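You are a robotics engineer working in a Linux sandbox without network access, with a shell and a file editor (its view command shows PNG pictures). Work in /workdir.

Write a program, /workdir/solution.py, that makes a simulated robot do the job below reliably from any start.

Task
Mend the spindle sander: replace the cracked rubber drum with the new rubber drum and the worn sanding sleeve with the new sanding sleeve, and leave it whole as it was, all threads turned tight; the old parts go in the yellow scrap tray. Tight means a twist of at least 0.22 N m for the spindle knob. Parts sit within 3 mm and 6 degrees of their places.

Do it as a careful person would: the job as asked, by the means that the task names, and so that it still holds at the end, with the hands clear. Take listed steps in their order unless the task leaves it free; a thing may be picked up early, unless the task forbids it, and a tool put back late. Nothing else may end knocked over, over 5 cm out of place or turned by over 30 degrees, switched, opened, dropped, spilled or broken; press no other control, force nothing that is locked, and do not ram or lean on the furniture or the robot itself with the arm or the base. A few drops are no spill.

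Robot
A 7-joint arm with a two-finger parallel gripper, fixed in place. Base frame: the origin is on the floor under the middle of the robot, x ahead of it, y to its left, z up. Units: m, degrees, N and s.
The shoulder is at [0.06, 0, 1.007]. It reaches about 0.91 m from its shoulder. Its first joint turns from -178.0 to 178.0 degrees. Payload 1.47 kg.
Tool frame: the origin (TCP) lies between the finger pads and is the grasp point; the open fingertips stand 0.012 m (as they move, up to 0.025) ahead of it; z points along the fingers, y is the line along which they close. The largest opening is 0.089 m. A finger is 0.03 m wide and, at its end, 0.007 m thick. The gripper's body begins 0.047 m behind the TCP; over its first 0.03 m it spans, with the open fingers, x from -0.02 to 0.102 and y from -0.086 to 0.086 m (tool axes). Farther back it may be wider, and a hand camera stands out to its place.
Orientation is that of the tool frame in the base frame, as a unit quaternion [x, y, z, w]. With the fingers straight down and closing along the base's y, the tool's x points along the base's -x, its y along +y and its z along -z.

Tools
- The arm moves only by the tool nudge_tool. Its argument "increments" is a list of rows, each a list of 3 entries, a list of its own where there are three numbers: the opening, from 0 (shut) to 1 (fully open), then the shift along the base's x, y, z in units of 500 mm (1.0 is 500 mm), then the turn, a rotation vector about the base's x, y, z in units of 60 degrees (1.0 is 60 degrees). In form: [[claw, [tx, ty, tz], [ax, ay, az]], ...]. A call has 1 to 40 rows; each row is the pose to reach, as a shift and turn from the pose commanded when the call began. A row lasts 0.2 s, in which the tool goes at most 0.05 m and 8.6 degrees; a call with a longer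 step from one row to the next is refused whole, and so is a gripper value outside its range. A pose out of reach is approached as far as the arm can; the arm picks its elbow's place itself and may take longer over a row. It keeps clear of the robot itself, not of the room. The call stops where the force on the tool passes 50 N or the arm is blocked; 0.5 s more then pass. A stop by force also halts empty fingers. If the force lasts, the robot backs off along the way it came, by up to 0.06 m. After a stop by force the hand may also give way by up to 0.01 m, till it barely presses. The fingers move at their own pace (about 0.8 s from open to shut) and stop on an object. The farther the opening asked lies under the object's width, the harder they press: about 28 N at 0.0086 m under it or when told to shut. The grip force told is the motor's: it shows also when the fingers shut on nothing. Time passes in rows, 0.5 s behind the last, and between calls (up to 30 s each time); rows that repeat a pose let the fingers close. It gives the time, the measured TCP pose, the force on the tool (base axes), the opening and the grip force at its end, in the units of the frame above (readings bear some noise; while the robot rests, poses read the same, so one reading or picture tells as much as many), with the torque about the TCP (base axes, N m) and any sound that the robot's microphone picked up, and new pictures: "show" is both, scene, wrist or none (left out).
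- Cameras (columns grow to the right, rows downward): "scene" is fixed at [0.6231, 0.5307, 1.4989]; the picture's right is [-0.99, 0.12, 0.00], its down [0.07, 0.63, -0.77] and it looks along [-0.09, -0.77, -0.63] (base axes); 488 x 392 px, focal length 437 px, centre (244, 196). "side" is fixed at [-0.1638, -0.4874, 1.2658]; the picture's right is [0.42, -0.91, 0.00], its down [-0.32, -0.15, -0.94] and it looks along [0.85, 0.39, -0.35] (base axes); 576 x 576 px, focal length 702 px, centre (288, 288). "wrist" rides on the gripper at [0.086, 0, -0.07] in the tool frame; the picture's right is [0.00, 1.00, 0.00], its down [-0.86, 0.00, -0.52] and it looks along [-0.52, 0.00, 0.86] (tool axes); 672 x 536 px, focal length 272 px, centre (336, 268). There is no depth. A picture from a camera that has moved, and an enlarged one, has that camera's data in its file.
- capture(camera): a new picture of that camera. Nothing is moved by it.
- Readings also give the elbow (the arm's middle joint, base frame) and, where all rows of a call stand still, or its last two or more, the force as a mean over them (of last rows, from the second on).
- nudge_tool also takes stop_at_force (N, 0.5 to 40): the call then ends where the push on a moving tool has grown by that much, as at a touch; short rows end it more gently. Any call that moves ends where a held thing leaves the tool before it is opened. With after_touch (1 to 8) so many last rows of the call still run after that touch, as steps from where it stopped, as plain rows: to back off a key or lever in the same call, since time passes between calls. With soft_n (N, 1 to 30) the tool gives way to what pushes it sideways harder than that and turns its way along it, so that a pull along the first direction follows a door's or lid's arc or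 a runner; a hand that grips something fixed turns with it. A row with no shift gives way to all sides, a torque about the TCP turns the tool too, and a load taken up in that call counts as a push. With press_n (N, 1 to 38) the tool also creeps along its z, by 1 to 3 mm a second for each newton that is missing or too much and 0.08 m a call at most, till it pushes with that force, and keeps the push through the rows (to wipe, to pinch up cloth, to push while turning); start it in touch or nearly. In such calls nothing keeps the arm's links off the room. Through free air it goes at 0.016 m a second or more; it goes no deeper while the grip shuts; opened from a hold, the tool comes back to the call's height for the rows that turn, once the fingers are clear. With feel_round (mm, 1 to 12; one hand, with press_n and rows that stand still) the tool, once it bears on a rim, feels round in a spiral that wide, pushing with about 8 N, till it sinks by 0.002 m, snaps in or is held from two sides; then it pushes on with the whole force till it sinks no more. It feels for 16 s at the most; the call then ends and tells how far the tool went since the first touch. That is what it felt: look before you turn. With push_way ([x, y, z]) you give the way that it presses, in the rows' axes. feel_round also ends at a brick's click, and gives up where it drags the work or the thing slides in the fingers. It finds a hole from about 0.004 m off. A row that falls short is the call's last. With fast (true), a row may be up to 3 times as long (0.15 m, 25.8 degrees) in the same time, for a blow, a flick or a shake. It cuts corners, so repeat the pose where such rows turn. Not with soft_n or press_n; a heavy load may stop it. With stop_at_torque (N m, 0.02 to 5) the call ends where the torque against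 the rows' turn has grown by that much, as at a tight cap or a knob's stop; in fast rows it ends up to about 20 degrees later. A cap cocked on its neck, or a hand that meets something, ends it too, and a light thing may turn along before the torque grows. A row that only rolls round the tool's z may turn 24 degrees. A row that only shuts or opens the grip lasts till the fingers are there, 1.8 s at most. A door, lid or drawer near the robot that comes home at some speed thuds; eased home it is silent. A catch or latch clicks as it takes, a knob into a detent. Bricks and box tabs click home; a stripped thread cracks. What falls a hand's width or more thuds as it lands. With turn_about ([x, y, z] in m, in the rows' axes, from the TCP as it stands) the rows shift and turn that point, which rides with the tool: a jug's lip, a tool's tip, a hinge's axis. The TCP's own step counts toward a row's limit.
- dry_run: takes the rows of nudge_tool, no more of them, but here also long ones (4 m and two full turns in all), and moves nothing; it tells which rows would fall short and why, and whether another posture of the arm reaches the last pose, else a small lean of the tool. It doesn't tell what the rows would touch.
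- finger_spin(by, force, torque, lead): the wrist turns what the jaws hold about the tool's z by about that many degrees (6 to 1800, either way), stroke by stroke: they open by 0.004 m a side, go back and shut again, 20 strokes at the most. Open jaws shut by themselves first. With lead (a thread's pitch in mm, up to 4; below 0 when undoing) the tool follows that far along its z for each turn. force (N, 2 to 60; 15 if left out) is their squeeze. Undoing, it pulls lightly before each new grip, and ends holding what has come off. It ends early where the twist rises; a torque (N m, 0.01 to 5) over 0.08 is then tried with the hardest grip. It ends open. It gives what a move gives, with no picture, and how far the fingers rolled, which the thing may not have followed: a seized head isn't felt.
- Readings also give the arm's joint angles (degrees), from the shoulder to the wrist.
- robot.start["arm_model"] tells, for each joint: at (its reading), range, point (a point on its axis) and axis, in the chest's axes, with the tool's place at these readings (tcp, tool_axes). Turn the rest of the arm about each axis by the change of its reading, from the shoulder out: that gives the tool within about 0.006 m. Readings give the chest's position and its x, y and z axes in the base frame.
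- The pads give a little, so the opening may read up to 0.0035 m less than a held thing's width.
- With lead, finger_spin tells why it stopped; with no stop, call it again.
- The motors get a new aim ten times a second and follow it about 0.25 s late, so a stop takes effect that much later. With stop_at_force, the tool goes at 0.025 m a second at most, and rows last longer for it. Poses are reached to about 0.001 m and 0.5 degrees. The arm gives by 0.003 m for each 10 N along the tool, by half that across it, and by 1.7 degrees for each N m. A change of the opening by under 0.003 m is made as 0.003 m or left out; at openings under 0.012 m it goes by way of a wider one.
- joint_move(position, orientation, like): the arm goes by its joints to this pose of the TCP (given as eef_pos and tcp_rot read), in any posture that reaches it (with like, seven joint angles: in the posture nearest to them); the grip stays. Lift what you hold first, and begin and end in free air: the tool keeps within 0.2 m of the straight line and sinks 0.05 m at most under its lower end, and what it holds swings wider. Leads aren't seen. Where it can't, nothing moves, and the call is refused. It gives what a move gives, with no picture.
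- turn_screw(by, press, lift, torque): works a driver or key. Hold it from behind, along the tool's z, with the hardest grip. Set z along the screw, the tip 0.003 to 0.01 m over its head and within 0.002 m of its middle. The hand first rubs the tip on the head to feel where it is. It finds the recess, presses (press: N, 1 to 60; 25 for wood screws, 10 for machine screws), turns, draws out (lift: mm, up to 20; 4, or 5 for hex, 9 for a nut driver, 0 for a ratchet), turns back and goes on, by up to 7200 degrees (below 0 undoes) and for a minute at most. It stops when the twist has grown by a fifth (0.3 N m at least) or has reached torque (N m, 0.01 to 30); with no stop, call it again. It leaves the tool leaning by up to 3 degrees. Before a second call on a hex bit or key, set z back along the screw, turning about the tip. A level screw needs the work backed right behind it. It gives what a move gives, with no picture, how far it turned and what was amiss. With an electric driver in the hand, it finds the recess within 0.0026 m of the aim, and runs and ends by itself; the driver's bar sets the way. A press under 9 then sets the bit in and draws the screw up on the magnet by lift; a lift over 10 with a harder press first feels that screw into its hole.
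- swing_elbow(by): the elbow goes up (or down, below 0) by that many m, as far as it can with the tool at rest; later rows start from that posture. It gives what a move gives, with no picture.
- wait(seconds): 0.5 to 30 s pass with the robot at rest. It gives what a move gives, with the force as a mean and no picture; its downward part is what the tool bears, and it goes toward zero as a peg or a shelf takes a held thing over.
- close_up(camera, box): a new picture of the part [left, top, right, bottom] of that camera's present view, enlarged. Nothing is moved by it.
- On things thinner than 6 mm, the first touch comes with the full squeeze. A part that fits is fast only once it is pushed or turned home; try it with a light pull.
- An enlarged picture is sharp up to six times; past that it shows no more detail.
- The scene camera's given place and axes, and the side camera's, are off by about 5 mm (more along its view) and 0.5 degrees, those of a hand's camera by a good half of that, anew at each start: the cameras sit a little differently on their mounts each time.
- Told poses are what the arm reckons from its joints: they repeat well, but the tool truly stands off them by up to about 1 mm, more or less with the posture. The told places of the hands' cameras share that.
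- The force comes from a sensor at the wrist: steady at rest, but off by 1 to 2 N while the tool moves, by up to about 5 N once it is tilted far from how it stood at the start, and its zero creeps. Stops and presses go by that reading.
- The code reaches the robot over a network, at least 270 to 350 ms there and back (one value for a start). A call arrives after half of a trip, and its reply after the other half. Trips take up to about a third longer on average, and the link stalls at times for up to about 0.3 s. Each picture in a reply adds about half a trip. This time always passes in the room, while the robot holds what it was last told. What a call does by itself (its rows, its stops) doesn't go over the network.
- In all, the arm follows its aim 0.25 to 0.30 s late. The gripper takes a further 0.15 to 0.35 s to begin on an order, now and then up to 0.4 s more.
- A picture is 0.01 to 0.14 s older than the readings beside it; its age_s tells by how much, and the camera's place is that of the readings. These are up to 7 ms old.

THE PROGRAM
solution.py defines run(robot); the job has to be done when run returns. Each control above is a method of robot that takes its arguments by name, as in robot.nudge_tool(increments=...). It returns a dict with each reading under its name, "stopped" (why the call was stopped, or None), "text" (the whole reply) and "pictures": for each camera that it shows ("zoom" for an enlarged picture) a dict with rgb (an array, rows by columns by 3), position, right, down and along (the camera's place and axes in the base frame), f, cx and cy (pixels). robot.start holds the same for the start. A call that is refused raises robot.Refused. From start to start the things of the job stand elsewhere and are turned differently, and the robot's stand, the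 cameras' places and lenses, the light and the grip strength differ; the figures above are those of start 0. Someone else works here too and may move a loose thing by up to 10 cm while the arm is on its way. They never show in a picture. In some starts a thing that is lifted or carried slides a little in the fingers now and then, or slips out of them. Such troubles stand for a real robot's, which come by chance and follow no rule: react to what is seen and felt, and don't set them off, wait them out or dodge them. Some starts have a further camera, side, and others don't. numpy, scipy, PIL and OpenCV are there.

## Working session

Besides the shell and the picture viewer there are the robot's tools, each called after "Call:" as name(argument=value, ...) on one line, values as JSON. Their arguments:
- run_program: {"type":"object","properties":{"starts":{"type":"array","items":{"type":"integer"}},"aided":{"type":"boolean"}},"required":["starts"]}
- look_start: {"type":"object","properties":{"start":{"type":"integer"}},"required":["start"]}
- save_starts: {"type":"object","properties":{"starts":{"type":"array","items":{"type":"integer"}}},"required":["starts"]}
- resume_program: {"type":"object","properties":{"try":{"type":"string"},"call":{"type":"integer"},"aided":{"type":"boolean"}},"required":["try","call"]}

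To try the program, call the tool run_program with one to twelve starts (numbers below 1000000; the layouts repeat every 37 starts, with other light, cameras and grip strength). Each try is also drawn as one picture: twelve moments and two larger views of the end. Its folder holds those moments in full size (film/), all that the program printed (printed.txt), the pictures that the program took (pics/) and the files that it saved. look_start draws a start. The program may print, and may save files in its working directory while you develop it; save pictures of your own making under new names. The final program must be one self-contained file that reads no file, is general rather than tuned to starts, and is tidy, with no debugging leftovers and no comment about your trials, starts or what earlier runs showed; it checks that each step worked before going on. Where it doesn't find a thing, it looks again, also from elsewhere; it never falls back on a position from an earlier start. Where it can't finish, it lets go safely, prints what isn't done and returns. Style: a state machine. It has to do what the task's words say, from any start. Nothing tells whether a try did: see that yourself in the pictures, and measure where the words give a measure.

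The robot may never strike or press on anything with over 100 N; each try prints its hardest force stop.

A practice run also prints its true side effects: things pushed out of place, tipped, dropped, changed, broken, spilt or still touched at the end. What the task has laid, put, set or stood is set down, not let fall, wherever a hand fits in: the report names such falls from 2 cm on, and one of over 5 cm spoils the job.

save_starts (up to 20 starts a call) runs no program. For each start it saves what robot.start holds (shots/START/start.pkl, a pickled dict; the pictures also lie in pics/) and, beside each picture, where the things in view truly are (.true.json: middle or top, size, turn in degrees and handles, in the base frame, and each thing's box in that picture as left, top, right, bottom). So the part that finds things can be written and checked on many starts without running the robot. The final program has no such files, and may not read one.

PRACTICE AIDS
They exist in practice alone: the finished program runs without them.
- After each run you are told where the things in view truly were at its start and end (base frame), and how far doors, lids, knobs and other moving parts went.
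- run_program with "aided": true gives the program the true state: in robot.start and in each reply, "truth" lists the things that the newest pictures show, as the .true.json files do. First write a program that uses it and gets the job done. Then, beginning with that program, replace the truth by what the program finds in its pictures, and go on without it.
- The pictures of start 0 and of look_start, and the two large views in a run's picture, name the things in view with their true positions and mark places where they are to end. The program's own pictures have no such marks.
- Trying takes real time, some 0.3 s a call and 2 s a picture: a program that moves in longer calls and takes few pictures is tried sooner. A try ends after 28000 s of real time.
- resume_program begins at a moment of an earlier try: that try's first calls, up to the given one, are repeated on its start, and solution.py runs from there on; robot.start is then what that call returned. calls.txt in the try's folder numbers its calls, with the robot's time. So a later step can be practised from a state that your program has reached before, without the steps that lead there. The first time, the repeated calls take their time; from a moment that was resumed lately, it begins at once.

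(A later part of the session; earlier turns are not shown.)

```bash
cd /workdir && cat src/20_vision.py src/30_arm.py
```

```text
# ---------------------------------------------------------------------------
# Pictures, and matching shapes to them
# ---------------------------------------------------------------------------

class View:
    """A picture with its camera. `mount` corrects the told camera by a shift and a turn in its own axes."""

    def __init__(self, picture, mount=np.zeros(6)):
        told = np.column_stack([picture["right"], picture["down"], picture["along"]])
        self.told_axes = Rot.from_matrix(told).as_matrix()
        self.told_eye = np.array(picture["position"], float)
        self.rgb = np.asarray(picture["rgb"])
        self.f = float(picture["f"])
        self.middle = np.array([picture["cx"], picture["cy"]]) - 0.5
        self.free = np.ones(self.rgb.shape[:2], np.uint8)
        self._maps = {}
        self.remount(mount)

    def remount(self, mount):
        self.eye = self.told_eye + self.told_axes @ mount[:3]
        self.axes = self.told_axes @ Rot.from_rotvec(mount[3:]).as_matrix()

    def project(self, points):
        q = (points - self.eye) @ self.axes
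        return q[..., :2] / np.maximum(q[..., 2:], 0.005) * self.f + self.middle

    def on_plane(self, pixels, z):
        """Where the rays through these pixels meet the level plane at height z."""
        rays = np.column_stack([(pixels - self.middle) / self.f, np.ones(len(pixels))]) @ self.axes.T
        return self.eye + rays * ((z - self.eye[2]) / np.minimum(rays[:, 2:], -1e-3))

    def pixel_size(self, point):
        return max(float(np.linalg.norm(point - self.eye)), 0.02) / self.f

    def hide(self, corners):
        """Leaves out of account the part of the picture that a convex body covers."""
        pixels = np.clip(self.project(corners), -5000, 5000).astype(np.int32)
        cv2.fillConvexPoly(self.free, cv2.convexHull(pixels), 0)

    @staticmethod
    def sample(image, pixels):
        pixels = pixels.astype(np.float32)
        return cv2.remap(image, pixels[..., 0], pixels[..., 1], cv2.INTER_LINEAR)

    def colour(self, name):
        if name not in self._maps:
            rgb = cv2.GaussianBlur(self.rgb.astype(np.float32), (0, 0), 0.8) + 4.0
            r, g, b = cv2.split(np.log(rgb))
            self._maps[name] = (COLOURS[name](rgb.mean(axis=2), r - g, g - b) * self.free).astype(np.float32)
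        return self._maps[name]

    def edges(self, blur):
        """The edge field as (cos, sin) of twice the normal's angle; near 1 long on any sharp edge."""
        if 0 not in self._maps:
            image = cv2.GaussianBlur(np.log(self.rgb.astype(np.float32) + 20.0), (0, 0), 1.0)
            dx, dy = cv2.Sobel(image, -1, 1, 0), cv2.Sobel(image, -1, 0, 1)
            xx, yy, xy = (dx * dx).sum(axis=2), (dy * dy).sum(axis=2), (dx * dy).sum(axis=2)
            peak = cv2.dilate(xx + yy, np.ones((5, 5), np.uint8)) + 6.0 * np.median(xx + yy) + 0.004
            shading = cv2.blur(cv2.morphologyEx(xx + yy, cv2.MORPH_OPEN, np.ones((9, 9), np.uint8)), (3, 3))
            gain = self.free * np.clip(1.0 - shading / (xx + yy + 1e-6), 0.0, 1.0) / peak
            self._maps[0] = np.dstack([xx - yy, 2 * xy]) * gain[..., None].astype(np.float32)
        if blur not in self._maps:
            self._maps[blur] = cv2.GaussianBlur(self._maps[0], (0, 0), blur) * np.float32(np.hypot(1, blur))
        return self._maps[blur]

    def _mean(self, values, pixels, weights):
        """The weighted mean over the points that are not hidden; at least 60 % of them have to count."""
        shown = (self.sample(self.free, pixels) * weights).sum(axis=1)
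        return (values * weights).sum(axis=1) / np.maximum(shown, 0.6 * weights.sum(axis=1))

    def edge_score(self, shape, poses, blur):
        curves = [(self.project(points), weights) for points, weights in shape.outline(poses, self.eye)]
        tx, ty = np.moveaxis(unit(np.hstack([np.gradient(pixels, axis=1) for pixels, _ in curves])), -1, 0)
        pixels, weights = (np.hstack(each) for each in zip(*curves))
        found = self.sample(self.edges(blur), pixels)
        along = found[..., 0] * (ty * ty - tx * tx) - found[..., 1] * 2 * tx * ty
        return self._mean(np.maximum(along, -0.2), pixels, weights)

    def colour_score(self, shape, poses):
        patches = [(self.project(points), name) for points, name in shape.patches(poses, self.eye)]
        return np.prod([self._mean(self.sample(self.colour(name), pixels), pixels, np.ones(pixels.shape[:2]))
                        for pixels, name in patches], axis=0)

    def misses(self, shape, pose):
        """Whether the place of a part is in full view and lacks its colour."""
        (points, _), = shape.patches(pose.stacked(), self.eye)
        return self.sample(self.free, self.project(points)).mean() > 0.8 and self.colour_score(shape, pose.stacked())[0] < 0.5


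@dataclass
class Freedom:
    """One way in which a pose may differ from a guess: by a shift, a tilt of its axis, a spin about that
    axis, or a veer of the axis about the vertical.

    It is tried out to `reach` either way, step by step; each step from the guess costs `toll`."""
    reach: float
    step: float
    shift: np.ndarray = field(default_factory=lambda: np.zeros(3))
    tilt: np.ndarray = field(default_factory=lambda: np.zeros(3))
    spin: float = 0.0
    veer: float = 0.0
    toll: float = 0.0


def sliding(reach, step, toll=0.0):
    return [Freedom(reach, step, shift=way, toll=toll) for way in (EAST, NORTH)]


def spinning(reach, step):
    return [Freedom(reach, step, spin=1.0)]


@dataclass
class Match:
    pose: Pose = None
    score: float = 0.0

    def __lt__(self, other):
        return self.score < other.score


def matches(views, shape, guess, freedoms, allowed=None, keep=3):
    """The few poses near the guess in which the shape agrees best with the pictures.

    The poses on the grid of the freedoms are sifted by colour and by blurred edges; the best few are
    refined on ever sharper edges. Rows of parameters count in steps."""
    moves = np.array([np.r_[f.shift, f.tilt, f.spin, f.veer] * f.step for f in freedoms])
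    tolls = np.array([f.toll for f in freedoms])
    reaches = np.array([f.reach / f.step for f in freedoms])

    def place(rows):
        change = rows @ moves
        turns = Rot.from_rotvec(change[:, 7:] * UP, degrees=True) * Rot.from_rotvec(change[:, 3:6], degrees=True)
        return Pose(guess.centre + change[:, :3], turns.apply(guess.axis), guess.spin + change[:, 6] + change[:, 7])

    def colour(rows):
        poses = place(rows)
        return np.mean([view.colour_score(shape, poses) for view in views], axis=0)

    def rate(rows, blur):
        poses = place(rows)
        return np.mean([view.edge_score(shape, poses, blur) * (0.5 + 0.5 * view.colour_score(shape, poses))
                        for view in views], axis=0) - abs(rows) @ tolls

    def in_chunks(function, rows, *more):
        return np.concatenate([function(rows[i:i + 2000], *more) for i in range(0, len(rows), 2000)])

    seeds = grid(*[span(reach, 1.0) for reach in reaches])
    shares = in_chunks(colour, seeds)
    seeds = seeds[shares > max(0.12, 0.4 * shares.max())]
    if allowed and len(seeds):
        seeds = seeds[in_chunks(lambda rows: allowed(place(rows)), seeds)]
    if not len(seeds):
        return []

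    pixels = freedoms[0].step / views[0].pixel_size(guess.centre)
    blurs = [b for b in (8, 4, 2, 1) if b <= max(1.0, 0.8 * pixels)] + [0.5, 0.5]
    scores = in_chunks(rate, seeds, blurs[0])
    random, size, found = np.random.default_rng(0), len(freedoms), []
    while len(found) < keep and scores.max() > -np.inf:
        row, spread = seeds[np.argmax(scores)], np.eye(size)
        scores[np.all(abs(seeds - row) <= 2.5, axis=1)] = -np.inf
        for blur in np.repeat(blurs, 3):
            rows = np.vstack([row, random.multivariate_normal(row, spread, 40 * size)])
            rows = np.clip(rows, -reaches - 2.5, reaches + 2.5)
            rated = rate(rows, blur)
            elite = rows[np.argsort(-rated)[:5 * size]]
            spread = 0.25 * spread + 0.9 * (elite - row).T @ (elite - row) / len(elite)
            row = elite[0]
        found.append(Match(place(row[None])[0], float(rated.max())))
    return found


def match(views, shape, guess, freedoms, allowed=None, keep=3):
    return max(matches(views, shape, guess, freedoms, allowed, keep), default=Match())


def insert_rim(view, centre):
    """Pixels on the outer edge of the red insert, to a fraction of a pixel."""
    found = match([view], INSERT, Pose(centre), sliding(0.012, 0.001) + [Freedom(0.006, 0.003, shift=UP)], keep=1)
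    if found.score < 0.2:
        return np.zeros((0, 2))
    rim = view.project(found.pose.centre + INSERT.radius * level(np.arange(0.0, 360.0, 2.0)))
    outward = unit(rim - view.project(found.pose.centre))
    offsets = span(4.0, 0.25)
    green = cv2.GaussianBlur(view.rgb[..., 1].astype(np.float32), (0, 0), 1.0)
    across = view.sample(green, rim[:, None] + offsets[:, None] * outward[:, None])
    rise = np.maximum(np.gradient(across, axis=1), 1e-3) ** 3
    inside = view.sample(view.colour("insert red"), (rim - 7 * outward)[None])[0]
    outside = view.sample(view.colour("steel"), (rim + 7 * outward)[None])[0]
    return (rim + outward * (rise @ offsets / rise.sum(axis=1))[:, None])[inside * outside > 0.5]


def calibrate(views, centre):
    """The wrist camera's mount and the insert's middle that agree best with all views of the insert."""
    rims = [insert_rim(view, centre) for view in views]
    if sum(len(rim) > 40 for rim in rims) < 4:
        raise Setback("the sander's insert is not seen clearly")

    def misfit(x):
        """The mount's departure from the told one, and the rim's in mm with stray pixels damped."""
        gaps = [x[3:6] / 0.003, x[6:] / np.radians(0.3)]
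        for view, rim in zip(views, rims):
            view.remount(x[3:])
            gaps.append(0.2 * np.arcsinh((level_gap(view.on_plane(rim, x[2]), x[:3]) - INSERT.radius) / 0.0002))
        return np.concatenate(gaps)

    best = least_squares(misfit, np.r_[centre, np.zeros(6)], x_scale=0.001).x
    return best[3:], best[:3]


# ---------------------------------------------------------------------------
# The hand and the arm
# ---------------------------------------------------------------------------

FULL_OPENING = 0.089
SPARE_OPENING = 0.018   # the fingers open this much wider than a part
PAD = 0.012             # the middle of the pads, ahead of the TCP
FINGERTIP = 0.0245      # ahead of the TCP, with a part in the grip
FINGER_WIDTH = 0.030
CAMERA = np.array([0.086, 0.0, -0.07])  # in the tool frame
WRIST_BACK, WRIST_ASIDE = 0.247, 0.076  # from the TCP to the arm's wrist
WRIST_REACH = 0.637     # from the shoulder
WRIST_RADIUS = 0.075
MOST_ROLL = 140.0       # of the hand, from facing straight away from the robot


def finger_boxes(opening):
    """The fingers and their links in the tool frame, each as its x, y and z range."""
    gap = opening / 2
    return [box for s in (-1, 1) for box in (
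        ((-0.015, 0.015), (s * gap, s * (gap + 0.008)), (FINGERTIP - 0.030, FINGERTIP)),
        ((-0.016, 0.016), (s * gap, s * (gap + 0.026)), (FINGERTIP - 0.062, FINGERTIP - 0.032)),
        ((-0.018, 0.018), (s * gap, s * (gap + 0.042)), (-0.090, FINGERTIP - 0.056)))]


PALM_BOX = ((-0.024, 0.024), (-0.055, 0.055), (-0.075, -0.047))
BODY_BOXES = [((-0.038, 0.038), (-0.055, 0.055), (-0.150, -0.080)),
              ((-0.060, 0.070), (-0.018, 0.018), (-0.125, -0.088)),
              ((0.066, 0.106), (-0.018, 0.018), (-0.102, -0.060)),
              ((-0.045, 0.045), (-0.045, 0.045), (-0.290, -0.160))]


@lru_cache
def hand_points(opening):
    """Points spread over the hand in the tool frame, closest together near the fingers."""
    spaced = [(box, 0.014) for box in finger_boxes(opening) + [PALM_BOX]] + [(box, 0.035) for box in BODY_BOXES]
    return np.vstack([grid(*[np.linspace(a, b, 2 + int(abs(b - a) / step)) for a, b in box])
                      for box, step in spaced])


@lru_cache
def closing_points(width):
    """Points in the tool frame that the fingertips pass on their way between open and a part this wide."""
    reach = np.arange(width / 2 + 0.001, (width + SPARE_OPENING) / 2 + 0.008, 0.003)
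    return grid(span(FINGER_WIDTH / 2, FINGER_WIDTH / 2), np.r_[-reach, reach], [FINGERTIP])


@dataclass
class Tool:
    """A pose of the tool frame."""
    position: np.ndarray
    turn: Rot

    @classmethod
    def facing(cls, position, heading, lean=0.0):
        """Fingers down with the camera's side towards the heading; a lean points the fingers that way too."""
        x = level(heading)
        upright = Rot.from_matrix(np.column_stack([x, np.cross(x, UP), -UP]))
        return cls(position, upright * Rot.from_euler("y", lean, degrees=True))

    @property
    def axes(self):
        return self.turn.as_matrix().T

    @property
    def swing(self):
        return turn_between(-UP, self.axes[2])

    @property
    def heading(self):
        return float(heading_of(self.swing.inv().apply(self.axes[0])))

    @property
    def lowest(self):
        """The height of the fingertips' lowest corner."""
        return self.position[2] + FINGERTIP * self.axes[2][2] - FINGER_WIDTH / 2 * abs(self.axes[0][2])

    def is_near(self, other, distance, degrees):
        return (np.linalg.norm(self.position - other.position) < distance
                and np.degrees((self.turn * other.turn.inv()).magnitude()) < degrees)

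    def moved(self, shift):
        return Tool(self.position + shift, self.turn)

    def kept_over(self, z):
        """The pose, raised if need be so that the fingertips stay over this height."""
        return self.moved(max(z - self.lowest, 0.0) * UP)

    def raised_to(self, z):
        return Tool(at_height(self.position, z), self.turn)

    def to_base(self, points):
        return self.position + points @ self.axes

    def carry(self, held):
        """The pose of a thing that has the pose `held` in the tool frame."""
        return Pose(self.to_base(held.centre), held.axis @ self.axes, held.spin + self.heading)

    def relate(self, pose):
        """The pose of a thing in the tool frame."""
        return Pose(self.axes @ (pose.centre - self.position), self.axes @ pose.axis, pose.spin - self.heading)


class Arm:
    """The robot's controls in absolute poses, and its wrist camera."""

    def __init__(self, robot):
        self.robot = robot
        self.shoulder = np.add(robot.start["chest position"], robot.start["arm_model"]["point"][0])
        self.opening = FULL_OPENING     # as asked
        self.holding = False
        self.mount = np.zeros(6)
        self._note(robot.start)
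        self.start_view = View(robot.start["pictures"]["wrist"])
        self.start_pose = self.pose

    def _note(self, reply, aim=None):
        """Keeps the readings. Rows count from the commanded pose, which is reckoned as `aim`."""
        self.reply = reply
        self.pose = Tool(np.array(reply["eef_pos"], float), Rot.from_quat(reply["tcp_rot"]))
        self.aim = self.pose
        if aim and not reply["stopped"] and self.pose.is_near(aim, 0.004, 2.0):
            slack = (self.pose.turn * aim.turn.inv()).as_rotvec()
            self.aim = Tool(0.7 * aim.position + 0.3 * self.pose.position, Rot.from_rotvec(0.3 * slack) * aim.turn)
        if self.holding and not self.grips():
            self.holding = False
            raise Setback("it slipped out of the fingers")

    # -- reach --

    def azimuth(self, point):
        return float(heading_of(point - self.shoulder))

    def roll(self, tool):
        """About the angle of the last joint in this pose; the hand can't turn through 180 degrees of it."""
        roll, joint = wrap(self.azimuth(tool.position) - tool.heading), self.reply["joint angles"][6]
        return roll if abs(roll) < MOST_ROLL + 10.0 else joint + wrap(roll - joint)

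    def wrist(self, tool):
        along = tool.axes[2]
        hand = tool.position - WRIST_BACK * along
        return hand + WRIST_ASIDE * unit(np.cross(along, np.cross(self.shoulder - hand, along)))

    def overreach(self, tool):
        return np.linalg.norm(self.wrist(tool) - self.shoulder) - WRIST_REACH

    def reaches(self, tool):
        return self.overreach(tool) <= 0.0 and abs(wrap(self.azimuth(tool.position) - tool.heading)) <= MOST_ROLL

    def confirms(self, above, tool):
        """Whether the robot's own reckoning has the joints follow, to the first pose and on to the second."""
        rows = [self._row(each) for each in self.between(self.aim, above, 0.05)[2::3] + [above, tool]]
        return "fall short" not in self.robot.dry_run(increments=rows)["text"]

    def within_reach(self, tool):
        """The pose, drawn towards the robot as far as need be."""
        inward = -0.004 * level(self.azimuth(tool.position))
        while self.overreach(tool) > 0.0 and level_gap(tool.position, self.shoulder) > 0.2:
            tool = tool.moved(inward)
        return tool

    # -- moves --

    def between(self, start, goal, step):
        """Poses along the straight way, turning in the sense that the wrist allows."""
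        turn = wrap(self.azimuth(goal.position) - self.azimuth(start.position)) - self.roll(goal) + self.roll(start)
        swings = start.swing.as_rotvec(degrees=True), goal.swing.as_rotvec(degrees=True)
        shift, swing, heading = goal.position - start.position, swings[1] - swings[0], start.heading
        count = int(np.ceil(max(np.linalg.norm(shift) / step, (abs(turn) + np.linalg.norm(swing)) / 7.5, 1.0)))
        return [Tool(start.position + share * shift, Rot.from_rotvec(swings[0] + share * swing, degrees=True)
                     * Tool.facing(None, heading + share * turn).turn) for share in np.arange(1, count + 1) / count]

    def _row(self, tool):
        shift = (tool.position - self.aim.position) / 0.5
        turn = (tool.turn * self.aim.turn.inv()).as_rotvec(degrees=True) / 60.0
        return [self.opening / FULL_OPENING, shift.tolist(), turn.tolist()]

    def _follow(self, corners, step, **options):
        """Goes straight from corner to corner, with a short halt at each; true if the move was stopped."""
        legs = zip([self.aim, *corners], corners)
        path = [tool for a, b in legs for tool in self.between(a, b, step) + [b]][:-1]
        for first in range(0, len(path), 20):
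            leg = path[first:first + 20]
            self._note(self.robot.nudge_tool(increments=[self._row(tool) for tool in leg], **options), leg[-1])
            if self.reply["stopped"]:
                return True
        return False

    def move(self, *corners, step=0.035):
        if self._follow(corners, min(step, 0.02) if self.holding else step):
            raise Setback(f"the arm was stopped ({self.reply['stopped']})")
        if not self.pose.is_near(corners[-1], 0.01, 6.0):
            raise Setback("the arm falls short")

    def settle(self, goal):
        """Goes to the goal, and corrects what the readings show to be left."""
        for _ in range(4):
            self.move(goal, step=0.02)
            if self.pose.is_near(goal, 0.0005, 0.6):
                break

    def probe(self, goal, force, step=0.003):
        """Goes slowly to the goal; true if a touch ended the move."""
        return self._follow([goal], step, stop_at_force=force)

    def feel_down(self, radius_mm):
        """Presses down, feeling round for the way in, until the held part sinks no more."""
        self._note(self.robot.nudge_tool(increments=[self._row(self.aim)] * 3, press_n=8.0,
                                         feel_round=radius_mm, push_way=[0.0, 0.0, -1.0]))

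    def unfold(self, azimuth):
        """Takes a posture with the elbow up and the hand high, from which plain rows go on smoothly."""
        height = self.shoulder[2] + 0.14
        for distance, roll in grid([0.42, 0.36, 0.48], [90.0, 30.0, -90.0]):
            tool = Tool.facing(at_height(self.shoulder + distance * level(azimuth), height), azimuth - roll)
            try:
                self._note(self.robot.joint_move(
                    position=tool.position.tolist(), orientation=tool.turn.as_quat().tolist(),
                    like=[azimuth, 0.0, 0.0, 90.0, 0.0, 90.0, float(roll)]))
                return
            except self.robot.Refused:
                continue

    # -- fingers --

    def set_opening(self, opening):
        self.holding = False
        self.opening = opening
        self._note(self.robot.nudge_tool(increments=[self._row(self.aim)]), self.aim)

    def grips(self):
        return self.reply["opening"] > self.opening + 0.0008 and self.reply["grip_force"] > 2.0

    def spin(self, degrees, force, torque):
        """Turns the knob along its thread, stroke by stroke; gives the reason if it ended early."""
        self.holding = False
        self._note(self.robot.finger_spin(by=degrees, force=force, torque=torque,
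                                          lead=float(np.copysign(THREAD_PITCH_MM, degrees))))
        self.opening = self.reply["opening"]
        return self.reply["stopped"]

    # -- camera --

    def look(self):
        """The wrist camera's whole picture, with the hand itself left out."""
        view = View(self.robot.capture(camera="wrist")["pictures"]["wrist"], self.mount)
        for box in finger_boxes(self.reply["opening"]) + [PALM_BOX]:
            view.hide(self.pose.to_base(grid(*box)))
        return view

    def look_at(self, points):
        """An enlarged picture of the place that these points take up."""
        view, size = self.start_view, np.array(self.start_view.rgb.shape[1::-1])
        pixels = view.project(self.start_pose.to_base((points - self.pose.position) @ self.pose.axes.T))
        low, high = pixels.min(axis=0), pixels.max(axis=0)
        half = size * np.clip(np.max((high - low + 30.0) / size), 0.17, 1.0) / 2
        middle = np.clip((low + high) / 2, half, size - half)
        box = np.round(np.r_[middle - half, middle + half]).astype(int).tolist()
        return View(self.robot.close_up(camera="wrist", box=box)["pictures"]["zoom"], self.mount)
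```

```bash
cd /workdir && cat src/40_bench.py
```

```text
# ---------------------------------------------------------------------------
# The bench: where things are, and where the hand has room
# ---------------------------------------------------------------------------

@dataclass
class Block:
    """A box, widened by `radius` round its third axis. The hand likes to keep `room` from it."""
    centre: np.ndarray
    axes: np.ndarray
    half: tuple
    radius: float = 0.0
    room: float = 0.012

    @classmethod
    def upright(cls, pose, along, across, heights, **more):
        """The box with these ranges along, across and above a pose."""
        ranges = np.array([along, across, heights])
        axes = np.array([level(pose.spin), level(pose.spin + 90.0), UP])
        return cls(pose.offset(*ranges.mean(axis=1)), axes, np.ptp(ranges, axis=1) / 2, **more)

    @property
    def corners(self):
        return self.centre + grid(*[(-half, half) for half in self.half]) @ self.axes

    def distance(self, points):
        beyond = np.maximum(abs((points - self.centre) @ self.axes.T) - self.half, 0.0)
        return np.hypot(np.maximum(np.hypot(beyond[..., 0], beyond[..., 1]) - self.radius, 0.0), beyond[..., 2])

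    def hides(self, eye, points):
        """Which of the points lie in the block or behind it, for this eye."""
        half = self.half + 0.9 * self.radius * (EAST + NORTH)
        start, run = self.axes @ (eye - self.centre), (points - eye) @ self.axes.T + 1e-9
        enters, leaves = np.sort([(-half - start) / run, (half - start) / run], axis=0)
        return np.maximum(enters.max(axis=-1), 0.0) < np.minimum(leaves.min(axis=-1), 1.0)


def clearance(blocks, points):
    return np.min([block.distance(points) for block in blocks], axis=0)


def crowding(blocks, points):
    """0 where the points have all the room they like, infinite where they touch a block."""
    shares = np.array([block.distance(points).min() / block.room for block in blocks])
    return np.inf if shares.min() < 0.1 else float(np.sum(np.maximum(1.0 - shares, 0.0) ** 2))


class Bench:
    """What is known of the things on the bench. The sander's pose is that of its plate: it runs along
    the bench, and across it leads away from the robot."""

    def __init__(self, sander):
        self.sander = sander
        self.leaflet = None
        self.tray = None
        self.parts = {name: self.seat(name) for name in (OLD_DRUM, OLD_SLEEVE, FLANGE, SPACER, KNOB)}

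    @property
    def top(self):
        return self.sander.centre[2] - SANDER_HEIGHT

    @property
    def stud_top(self):
        return self.sander.centre[2] + STUD_TOP

    def seat(self, name):
        shape = SHAPES[name]
        return Pose(self.sander.offset(0.0, 0.0, shape.seat + shape.height / 2))

    def on_spindle(self, pose):
        return bool(level_gap(pose.centre, self.sander.centre) < 0.016 and pose.centre[2] > self.sander.centre[2])

    @staticmethod
    def over(pose, panel, points, margin=0.0):
        """Which points lie over a level panel, at least the margin inside its edge."""
        away = points - pose.centre
        return ((abs(away @ level(pose.spin)) < panel.length / 2 - margin)
                & (abs(away @ level(pose.spin + 90.0)) < panel.width / 2 - margin))

    def in_tray(self, pose):
        return bool(self.tray and self.over(self.tray, TRAY, pose.centre, 0.008))

    def floor(self, points):
        """The height of what a thing would rest on at these points."""
        plate = self.sander.centre[2]
        on_plate = self.over(self.sander, PLATE, points, -0.005) & (points[..., 2] > plate - 0.005)
        on_tray = self.over(self.tray, TRAY, points) if self.tray else False
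        return np.where(on_plate, plate, self.top + TRAY_FLOOR * on_tray)

    def resting(self, name, point, axis=UP):
        return Pose(at_height(point, self.floor(point) + SHAPES[name].underside(axis)), axis)

    def crest(self, pose):
        """The height up to which loose things may stand round this place."""
        if self.on_spindle(pose):
            return self.stud_top
        return self.sander.centre[2] + 0.024 if self.floor(pose.centre) > self.top + 0.01 else self.top + 0.064

    def casing(self):
        plate = Block.upright(self.sander, (-0.09, 0.09), (-0.08, 0.08), (-0.014, 0.0), room=0.003)
        return [plate] + [Block.upright(self.sander, *ranges) for ranges in SANDER_BOXES]

    def fixtures(self):
        """The sander, the bench's top, the wall behind it and the leaflet."""
        sander, down = self.sander, -SANDER_HEIGHT
        blocks = self.casing() + [Block.upright(sander, (-2.0, 2.0), (-2.0, 2.0), (-1.0, down), room=0.002),
                                  Block.upright(sander, (-2.0, 2.0), (0.32, 1.0), (down, 1.0), room=0.02)]
        leaflet, half = self.leaflet, LEAFLET.length / 2
        if not leaflet:
            leaflet, half = Pose(sander.offset(0.0, 0.15, down + 0.132), spin=sander.spin), 1.0
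        along = level(leaflet.spin)
        rising = Rot.from_rotvec(LEAFLET.slope * along, degrees=True).apply(level(leaflet.spin + 90.0))
        face = np.cross(along, rising)
        return blocks + [Block(leaflet.centre - 0.1 * face, np.array([along, rising, face]),
                               (half, LEAFLET.width / 2, 0.1), room=0.025)]

    def blocks(self, without=()):
        """Everything that the hand must keep clear of."""
        blocks = self.fixtures()
        blocks.append(Block.upright(self.sander, (0.0, 0.0), (0.0, 0.0), (0.0, STUD_TOP),
                                    radius=SHAFT_RADIUS, room=0.005))
        if self.tray:
            x, y, down = TRAY.length / 2, TRAY.width / 2, (-TRAY_RIM, 0.0)
            for s in (-1, 1):
                blocks.append(Block.upright(self.tray, (s * x, s * x), (-y, y), down, radius=0.002, room=0.006))
                blocks.append(Block.upright(self.tray, (-x, x), (s * y, s * y), down, radius=0.002, room=0.006))
        for name, pose in self.parts.items():
            if name not in without:
                shape, axes = SHAPES[name], turn_between(UP, pose.axis).as_matrix().T
                blocks.append(Block(pose.centre, axes, (0.0, 0.0, shape.height / 2), shape.radius + shape.lobe))
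        return blocks

    def in_sight(self, eye, name, points, blocks=None):
        """Which points of a loose part the other things leave free for this eye."""
        return ~np.any([block.hides(eye, points) for block in blocks or self.blocks(without=[name])], axis=0)

    def hidden_share(self, eye, name, pose, blocks=None):
        points = pose.centre + 0.8 * (SHAPES[name].surface(pose)[::2] - pose.centre)
        return 1.0 - np.mean(self.in_sight(eye, name, points, blocks))

    def spare_places(self, name):
        """Points on the plate and beside the sander where a part can wait, well away from the others."""
        corners = grid([-0.064, 0.064], [-0.052, 0.052])
        beside = grid([-0.18, 0.18], [-0.13, -0.065, 0.0, 0.065])
        points = [self.sander.offset(*point) for point in np.vstack([corners, beside, [0.0, -0.15]])]
        others = [pose.centre for other, pose in self.parts.items() if other != name and not self.on_spindle(pose)]
        return [at_height(point, self.floor(point)) for point in points
                if all(level_gap(point, other) >= 0.08 for other in others)
                and not (self.tray and self.floor(point) < self.top + 0.01 and self.over(self.tray, TRAY, point, -0.04))]

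    def tray_places(self):
        return [self.tray.offset(*point, TRAY_FLOOR - TRAY_RIM)
                for point in grid([0.0, -0.02, 0.02], [-0.034, 0.0, 0.034])]


class Goal(Enum):
    ASIDE = "set aside"
    TRAY = "put in the scrap tray"
    SPINDLE = "fitted on the spindle"


@dataclass
class Choice:
    """A pose of the tool at a part that rests, and how unwelcome it is. It is false if it is impossible."""
    cost: float = np.inf
    pose: Pose = None
    tool: Tool = None

    def __lt__(self, other):
        return self.cost < other.cost

    def __bool__(self):
        return bool(self.cost < np.inf)


class Planner:
    """Chooses grips, set-downs and ways that the arm reaches and that keep clear of the bench's things.

    A part that lies is gripped with the hand leaning one way and stood up with it leaning the other."""

    HEADINGS = np.arange(-135.0, 136.0, 15.0)   # from straight away from the robot
    LEANS = (0.0, 12.0, 20.0, 28.0, 36.0, 44.0, 55.0, 62.0, -12.0, -24.0, -35.0)
    TRAVEL_ROOM = 0.012
    DETOUR_COST, FAILURE_COST, LYING_COST, UPSIDE_DOWN_COST = 2.0, 2.5, 4.0, 8.0

    def __init__(self, arm, bench):
        self.arm, self.bench = arm, bench
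        self.failed = []    # poses of the tool that have not worked

    @staticmethod
    def grip_on(name, pose, heading, lean, offset=0.0):
        """The tool's pose with its pads on a part, at the end that faces the hand."""
        shape, tool = SHAPES[name], Tool.facing(pose.centre + offset * level(heading), heading, lean)
        near_end = -np.sign(np.round(pose.axis @ tool.axes[2], 1)) * pose.axis * (not by_ends(tool.relate(pose)))
        tool = tool.moved((shape.grip_height + FINGERTIP - PAD - shape.height / 2) * near_end - PAD * tool.axes[2])
        return tool.kept_over(pose.centre[2] - shape.underside(pose.axis) + 0.003)

    @staticmethod
    def holding(name, choice):
        """The part's pose in the tool frame once the fingers have centred it. A tube's axis points back."""
        held, flat = choice.tool.relate(choice.pose), np.array([1.0, 0.0, 1.0])
        axis = unit(held.axis * (NORTH if by_ends(held) else flat))
        return Pose(held.centre * flat, axis if SHAPES[name].lobe or axis[2] <= 0.0 else -axis, held.spin)

    def hover(self, name, choice, held=None):
        """The pose straight above, with the fingertips clear of the part, or the held part clear of all."""
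        shape, crest = SHAPES[name], self.bench.crest(choice.pose)
        if held:
            carried = choice.tool.carry(held)
            crest += max(choice.tool.lowest - carried.centre[2] + shape.underside(carried.axis), 0.0)
        else:
            crest = max(crest, choice.pose.centre[2] + shape.underside(-choice.pose.axis))
        return choice.tool.kept_over(crest + 0.013)

    def _cost(self, name, choice, held, blocks):
        """How unwelcome it is to come down from above as chosen, with the part held or with the hand empty."""
        arm, shape, pose, tool = self.arm, SHAPES[name], choice.pose, choice.tool
        above = self.hover(name, choice, held)
        if not (arm.reaches(tool) and arm.reaches(above)) or clearance(blocks, arm.wrist(tool)) < WRIST_RADIUS:
            return np.inf
        width = shape.span(tool.relate(pose))
        hand = tool.to_base(hand_points(width + SPARE_OPENING))
        points = [hand + share * (above.position - tool.position) for share in (0.0, 0.5, 1.0)]
        points.append(tool.to_base(closing_points(width)))
        if held and not self.bench.on_spindle(pose):
            points.append(shape.surface(pose) + 0.003 * UP)
        cost = crowding(blocks, np.vstack(points))
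        if cost < np.inf and not self.bench.on_spindle(pose):
            cost += 0.3 * self.bench.hidden_share(above.to_base(CAMERA), name, pose, blocks)
        return (cost + 0.0004 * abs(arm.roll(tool) - arm.roll(arm.pose))
                + self.FAILURE_COST * sum(tool.is_near(failed, 0.015, 10.0) for failed in self.failed))

    def _confirmed(self, name, choice, held):
        """0 if the joints can take the chosen pose, which is in doubt only where the hand leans far."""
        upright = angle_between(choice.tool.axes[2], -UP) < 30.0
        return 0.0 if upright or self.arm.confirms(self.hover(name, choice, held), choice.tool) else np.inf

    def _best(self, name, options, held=None, onward=None):
        """The cheapest of the options, counting in the room that they have and what has to follow them.

        The costs are added one by one, always to the option that is the cheapest so far."""
        bench = self.bench
        stack = [other for other, pose in bench.parts.items() if bench.on_spindle(pose)]
        blocks = {False: bench.blocks(without=[name]), True: bench.blocks(without=[name] + stack)}
        costs = [lambda choice: self._cost(name, choice, held, blocks[bench.on_spindle(choice.pose)])]
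        if onward:
            costs += [onward, lambda choice: self._confirmed(name, choice, held)]
        queue = sorted((option.cost, len(costs), index) for index, option in enumerate(options))
        while queue and queue[0][0] < np.inf:
            cost, left, index = heapq.heappop(queue)
            if not left:
                return replace(options[index], cost=cost)
            heapq.heappush(queue, (cost + costs[-left](options[index]), left - 1, index))
        return Choice()

    def _headings(self, name, pose, lean):
        """What lies is taken by its side or by its ends, and the knob that stands across two of its flats."""
        shape, azimuth = SHAPES[name], self.arm.azimuth(pose.centre)
        if self.bench.on_spindle(pose):
            return azimuth + (self.HEADINGS if lean else np.array([-90.0, 90.0]))
        if not pose.stands:
            ends_too = abs(pose.tilt - 90.0) < 15.0 and abs(lean) < 30.0
            return heading_of(pose.axis) + np.arange(0.0, 360.0, 90.0 if ends_too else 180.0)
        return pose.spin + np.arange(0.0, 360.0, 60.0) if shape.lobe else azimuth + self.HEADINGS

    def _grips(self, name, pose, leans, all_ways=False):
        """The grips on a part. All ways include those off the pads' middle, and those askew that turn the part."""
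        shape, skews, offsets = SHAPES[name], [0.0], [0.0]
        if all_ways and not self.bench.on_spindle(pose):
            offsets = span(0.008, 0.008)
            if shape.lobe or not pose.stands:
                skews = span(15.0 if shape.height > shape.width else 30.0, 15.0)
        return [Choice(0.3 * bool(lean) + 0.005 * abs(lean) + 0.05 * abs(skew) + 0.8 * bool(offset), pose,
                       self.grip_on(name, pose, heading + skew, lean, offset))
                for lean, skew, offset in grid(leans, skews, offsets) for heading in self._headings(name, pose, lean)]

    def grip(self, name, pose, goal):
        """The grip on a part that brings it best towards its goal."""
        known = {}

        def onward(choice):
            held = self.holding(name, choice)
            key = tuple(np.round(np.r_[held.axis, 50.0 * held.centre], 1))
            if key not in known:
                known[key] = self.set_down(name, held, goal).cost
            return known[key]

        return self._best(name, self._grips(name, pose, self.LEANS, all_ways=True), onward=onward)

    def _set_downs(self, name, held, point, cost, lying_cost):
        """The ways to set the held part down on a point: upright, or at more cost lying or upside down.

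        A disc may be set down on the edge of its face, from where it tips over flat."""
        shape = SHAPES[name]
        angle = 90.0 if by_ends(held) else np.degrees(np.arctan2(held.axis[0], -held.axis[2]))
        stances = {0.0: 0.0, 90.0: lying_cost, -90.0: lying_cost, 180.0: self.UPSIDE_DOWN_COST}
        for tilt in [90.0] if by_ends(held) else stances:
            needed = wrap(angle - tilt)
            leans = [np.clip(needed, min(self.LEANS), max(self.LEANS))]
            if shape.is_disc and not tilt:
                leans += [lean for lean in self.LEANS if abs(needed - lean) > 8.0]
            centre = point + shape.underside(tilted(tilt)) * UP
            square = self.bench.on_spindle(Pose(centre))
            slack = 45.0 if shape.is_disc and not (tilt or square) else 8.0
            headings = self.arm.azimuth(point) + (np.array([-90.0, 90.0]) if square else self.HEADINGS)
            for lean, heading in grid([lean for lean in leans if abs(needed - lean) <= slack], headings):
                tool = Tool.facing(point, heading, lean)
                tool = tool.moved(shape.underside(tool.carry(held).axis) * UP - held.centre @ tool.axes)
                axis = np.sign(held.axis[1]) * tool.axes[1] if by_ends(held) else tilted(tilt, heading)
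                yield Choice(cost + stances[tilt] + 0.03 * abs(needed - lean), Pose(centre, axis, held.spin + heading),
                             tool.kept_over(point[2] + 0.002))

    def set_down(self, name, held, goal):
        """The best way on for a held part: to its goal, or to a spare place where it can be gripped anew."""
        bench, options = self.bench, []
        if goal is Goal.SPINDLE and angle_between(held.axis, -UP) < 8.0:
            options += self._set_downs(name, held, bench.sander.offset(0.0, 0.0, SHAPES[name].seat), 0.0, np.inf)
        if goal is Goal.TRAY:
            for point in bench.tray_places():
                options += self._set_downs(name, held, point, 4.0 * abs(level_gap(point, bench.tray.centre) - 0.034), 0.3)
        points = bench.spare_places(name)
        far = [3.0 * level_gap(point, self.arm.pose.position) + level_gap(point, self.arm.shoulder) for point in points]
        for point, distance in zip(points, far):
            may_roll_off = point[2] > bench.top + 0.01
            options += self._set_downs(name, held, point, distance - min(far) + self.DETOUR_COST * (goal is not Goal.ASIDE),
                                       self.LYING_COST + may_roll_off)

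        def onward(choice):
            pose = choice.pose
            if bench.on_spindle(pose) or bench.in_tray(pose):
                return 0.0
            grips = self._grips(name, pose, [0.0] if pose.tilt < 10.0 else [55.0, -35.0])
            if SHAPES[name].lobe and not pose.stands:
                grips = [grip for grip in grips if grip.tool.axes[2] @ pose.axis < 0.0]
            return 0.5 * self._best(name, grips).cost

        return self._best(name, options, held, onward)

    def viewpoint(self, name, pose, tool):
        """The tool's pose if it has a loose part in sight, or else the nearest over it that has."""
        arm, blocks = self.arm, self.bench.blocks()
        others = [arm.within_reach(Tool.facing(tool.position + rise * UP, tool.heading + turn))
                  for rise, turn in grid([0.02, 0.06, 0.1], [0.0, 30.0, -30.0, 60.0, -60.0, 90.0, -90.0, 180.0])]
        options = [tool] + [each for each in others if arm.reaches(each) and clearance(
            blocks, each.to_base(hand_points(FULL_OPENING))).min() > self.TRAVEL_ROOM]
        return min(options, key=lambda each: max(self.bench.hidden_share(each.to_base(CAMERA), name, pose), 0.2))

    def _lowest(self, line, load, levels, is_free):
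        """For each pose of a line, the lowest of the levels for a load: they rise in good time, and only once."""
        heights = []
        for tool in line:
            carried = tool.to_base(load)
            least = self.bench.crest(Pose(tool.position)) + 0.012 + tool.position[2] - carried[:, 2].min()
            heights.append(next((z for z in levels if z >= least and is_free(tool.raised_to(z))), levels[0]))
        heights = maximum_filter1d(heights, 3)
        return np.minimum(np.maximum.accumulate(heights), np.maximum.accumulate(heights[::-1])[::-1])

    def way(self, goal, load=None):
        """The corners of a way to the goal that keeps clear of everything.

        An empty hand goes up, across and down. A load is carried as low as may be, so that it can't fall far."""
        arm, blocks = self.arm, self.bench.blocks()
        points = hand_points(arm.opening) if load is None else np.vstack([hand_points(arm.opening), load])

        def room(*tools):
            return clearance(blocks, np.vstack([tool.to_base(points) for tool in tools])).min()

        start, best, most = arm.aim, None, 0.001
        if room(start) < 0.004:
            start = max((start.moved(0.012 * step) for step in [UP, *level(np.arange(0.0, 360.0, 45.0))]), key=room)
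        wanted = min(self.TRAVEL_ROOM, room(start), room(goal)) - 0.002
        low, high = sorted([start.position[2], goal.position[2]])
        lower, higher = np.arange(low, high, 0.012), high + np.r_[0.0:0.1:0.012, 0.1:0.3:0.03]
        line = [start] + arm.between(start, goal.raised_to(start.position[2]), 0.02)
        if load is None:
            levels, lowest = np.r_[higher, lower[::-1]], np.full(len(line), low)
        else:
            levels = np.r_[lower, higher]
            lowest = self._lowest(line, load, levels, lambda tool: room(tool) >= wanted)
        for heights in np.maximum(lowest, levels[:, None]):
            bends = np.flatnonzero(np.diff(heights, 2, prepend=np.inf, append=np.inf).round(4))
            corners = [start] + [arm.within_reach(line[i].raised_to(heights[i])) for i in bends] + [goal]
            path = [tool for a, b in zip(corners, corners[1:]) for tool in arm.between(a, b, 0.01)]
            free = room(*path) if max(map(arm.overreach, path)) < 0.006 else 0.0
            if free > most:
                best, most = corners, free
                if free >= wanted:
                    break
        if best is None:
            raise Setback("there is no clear way for the hand")
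        return [b for a, b in zip([arm.aim] + best, best) if b is goal or not b.is_near(a, 0.002, 0.5)]
```

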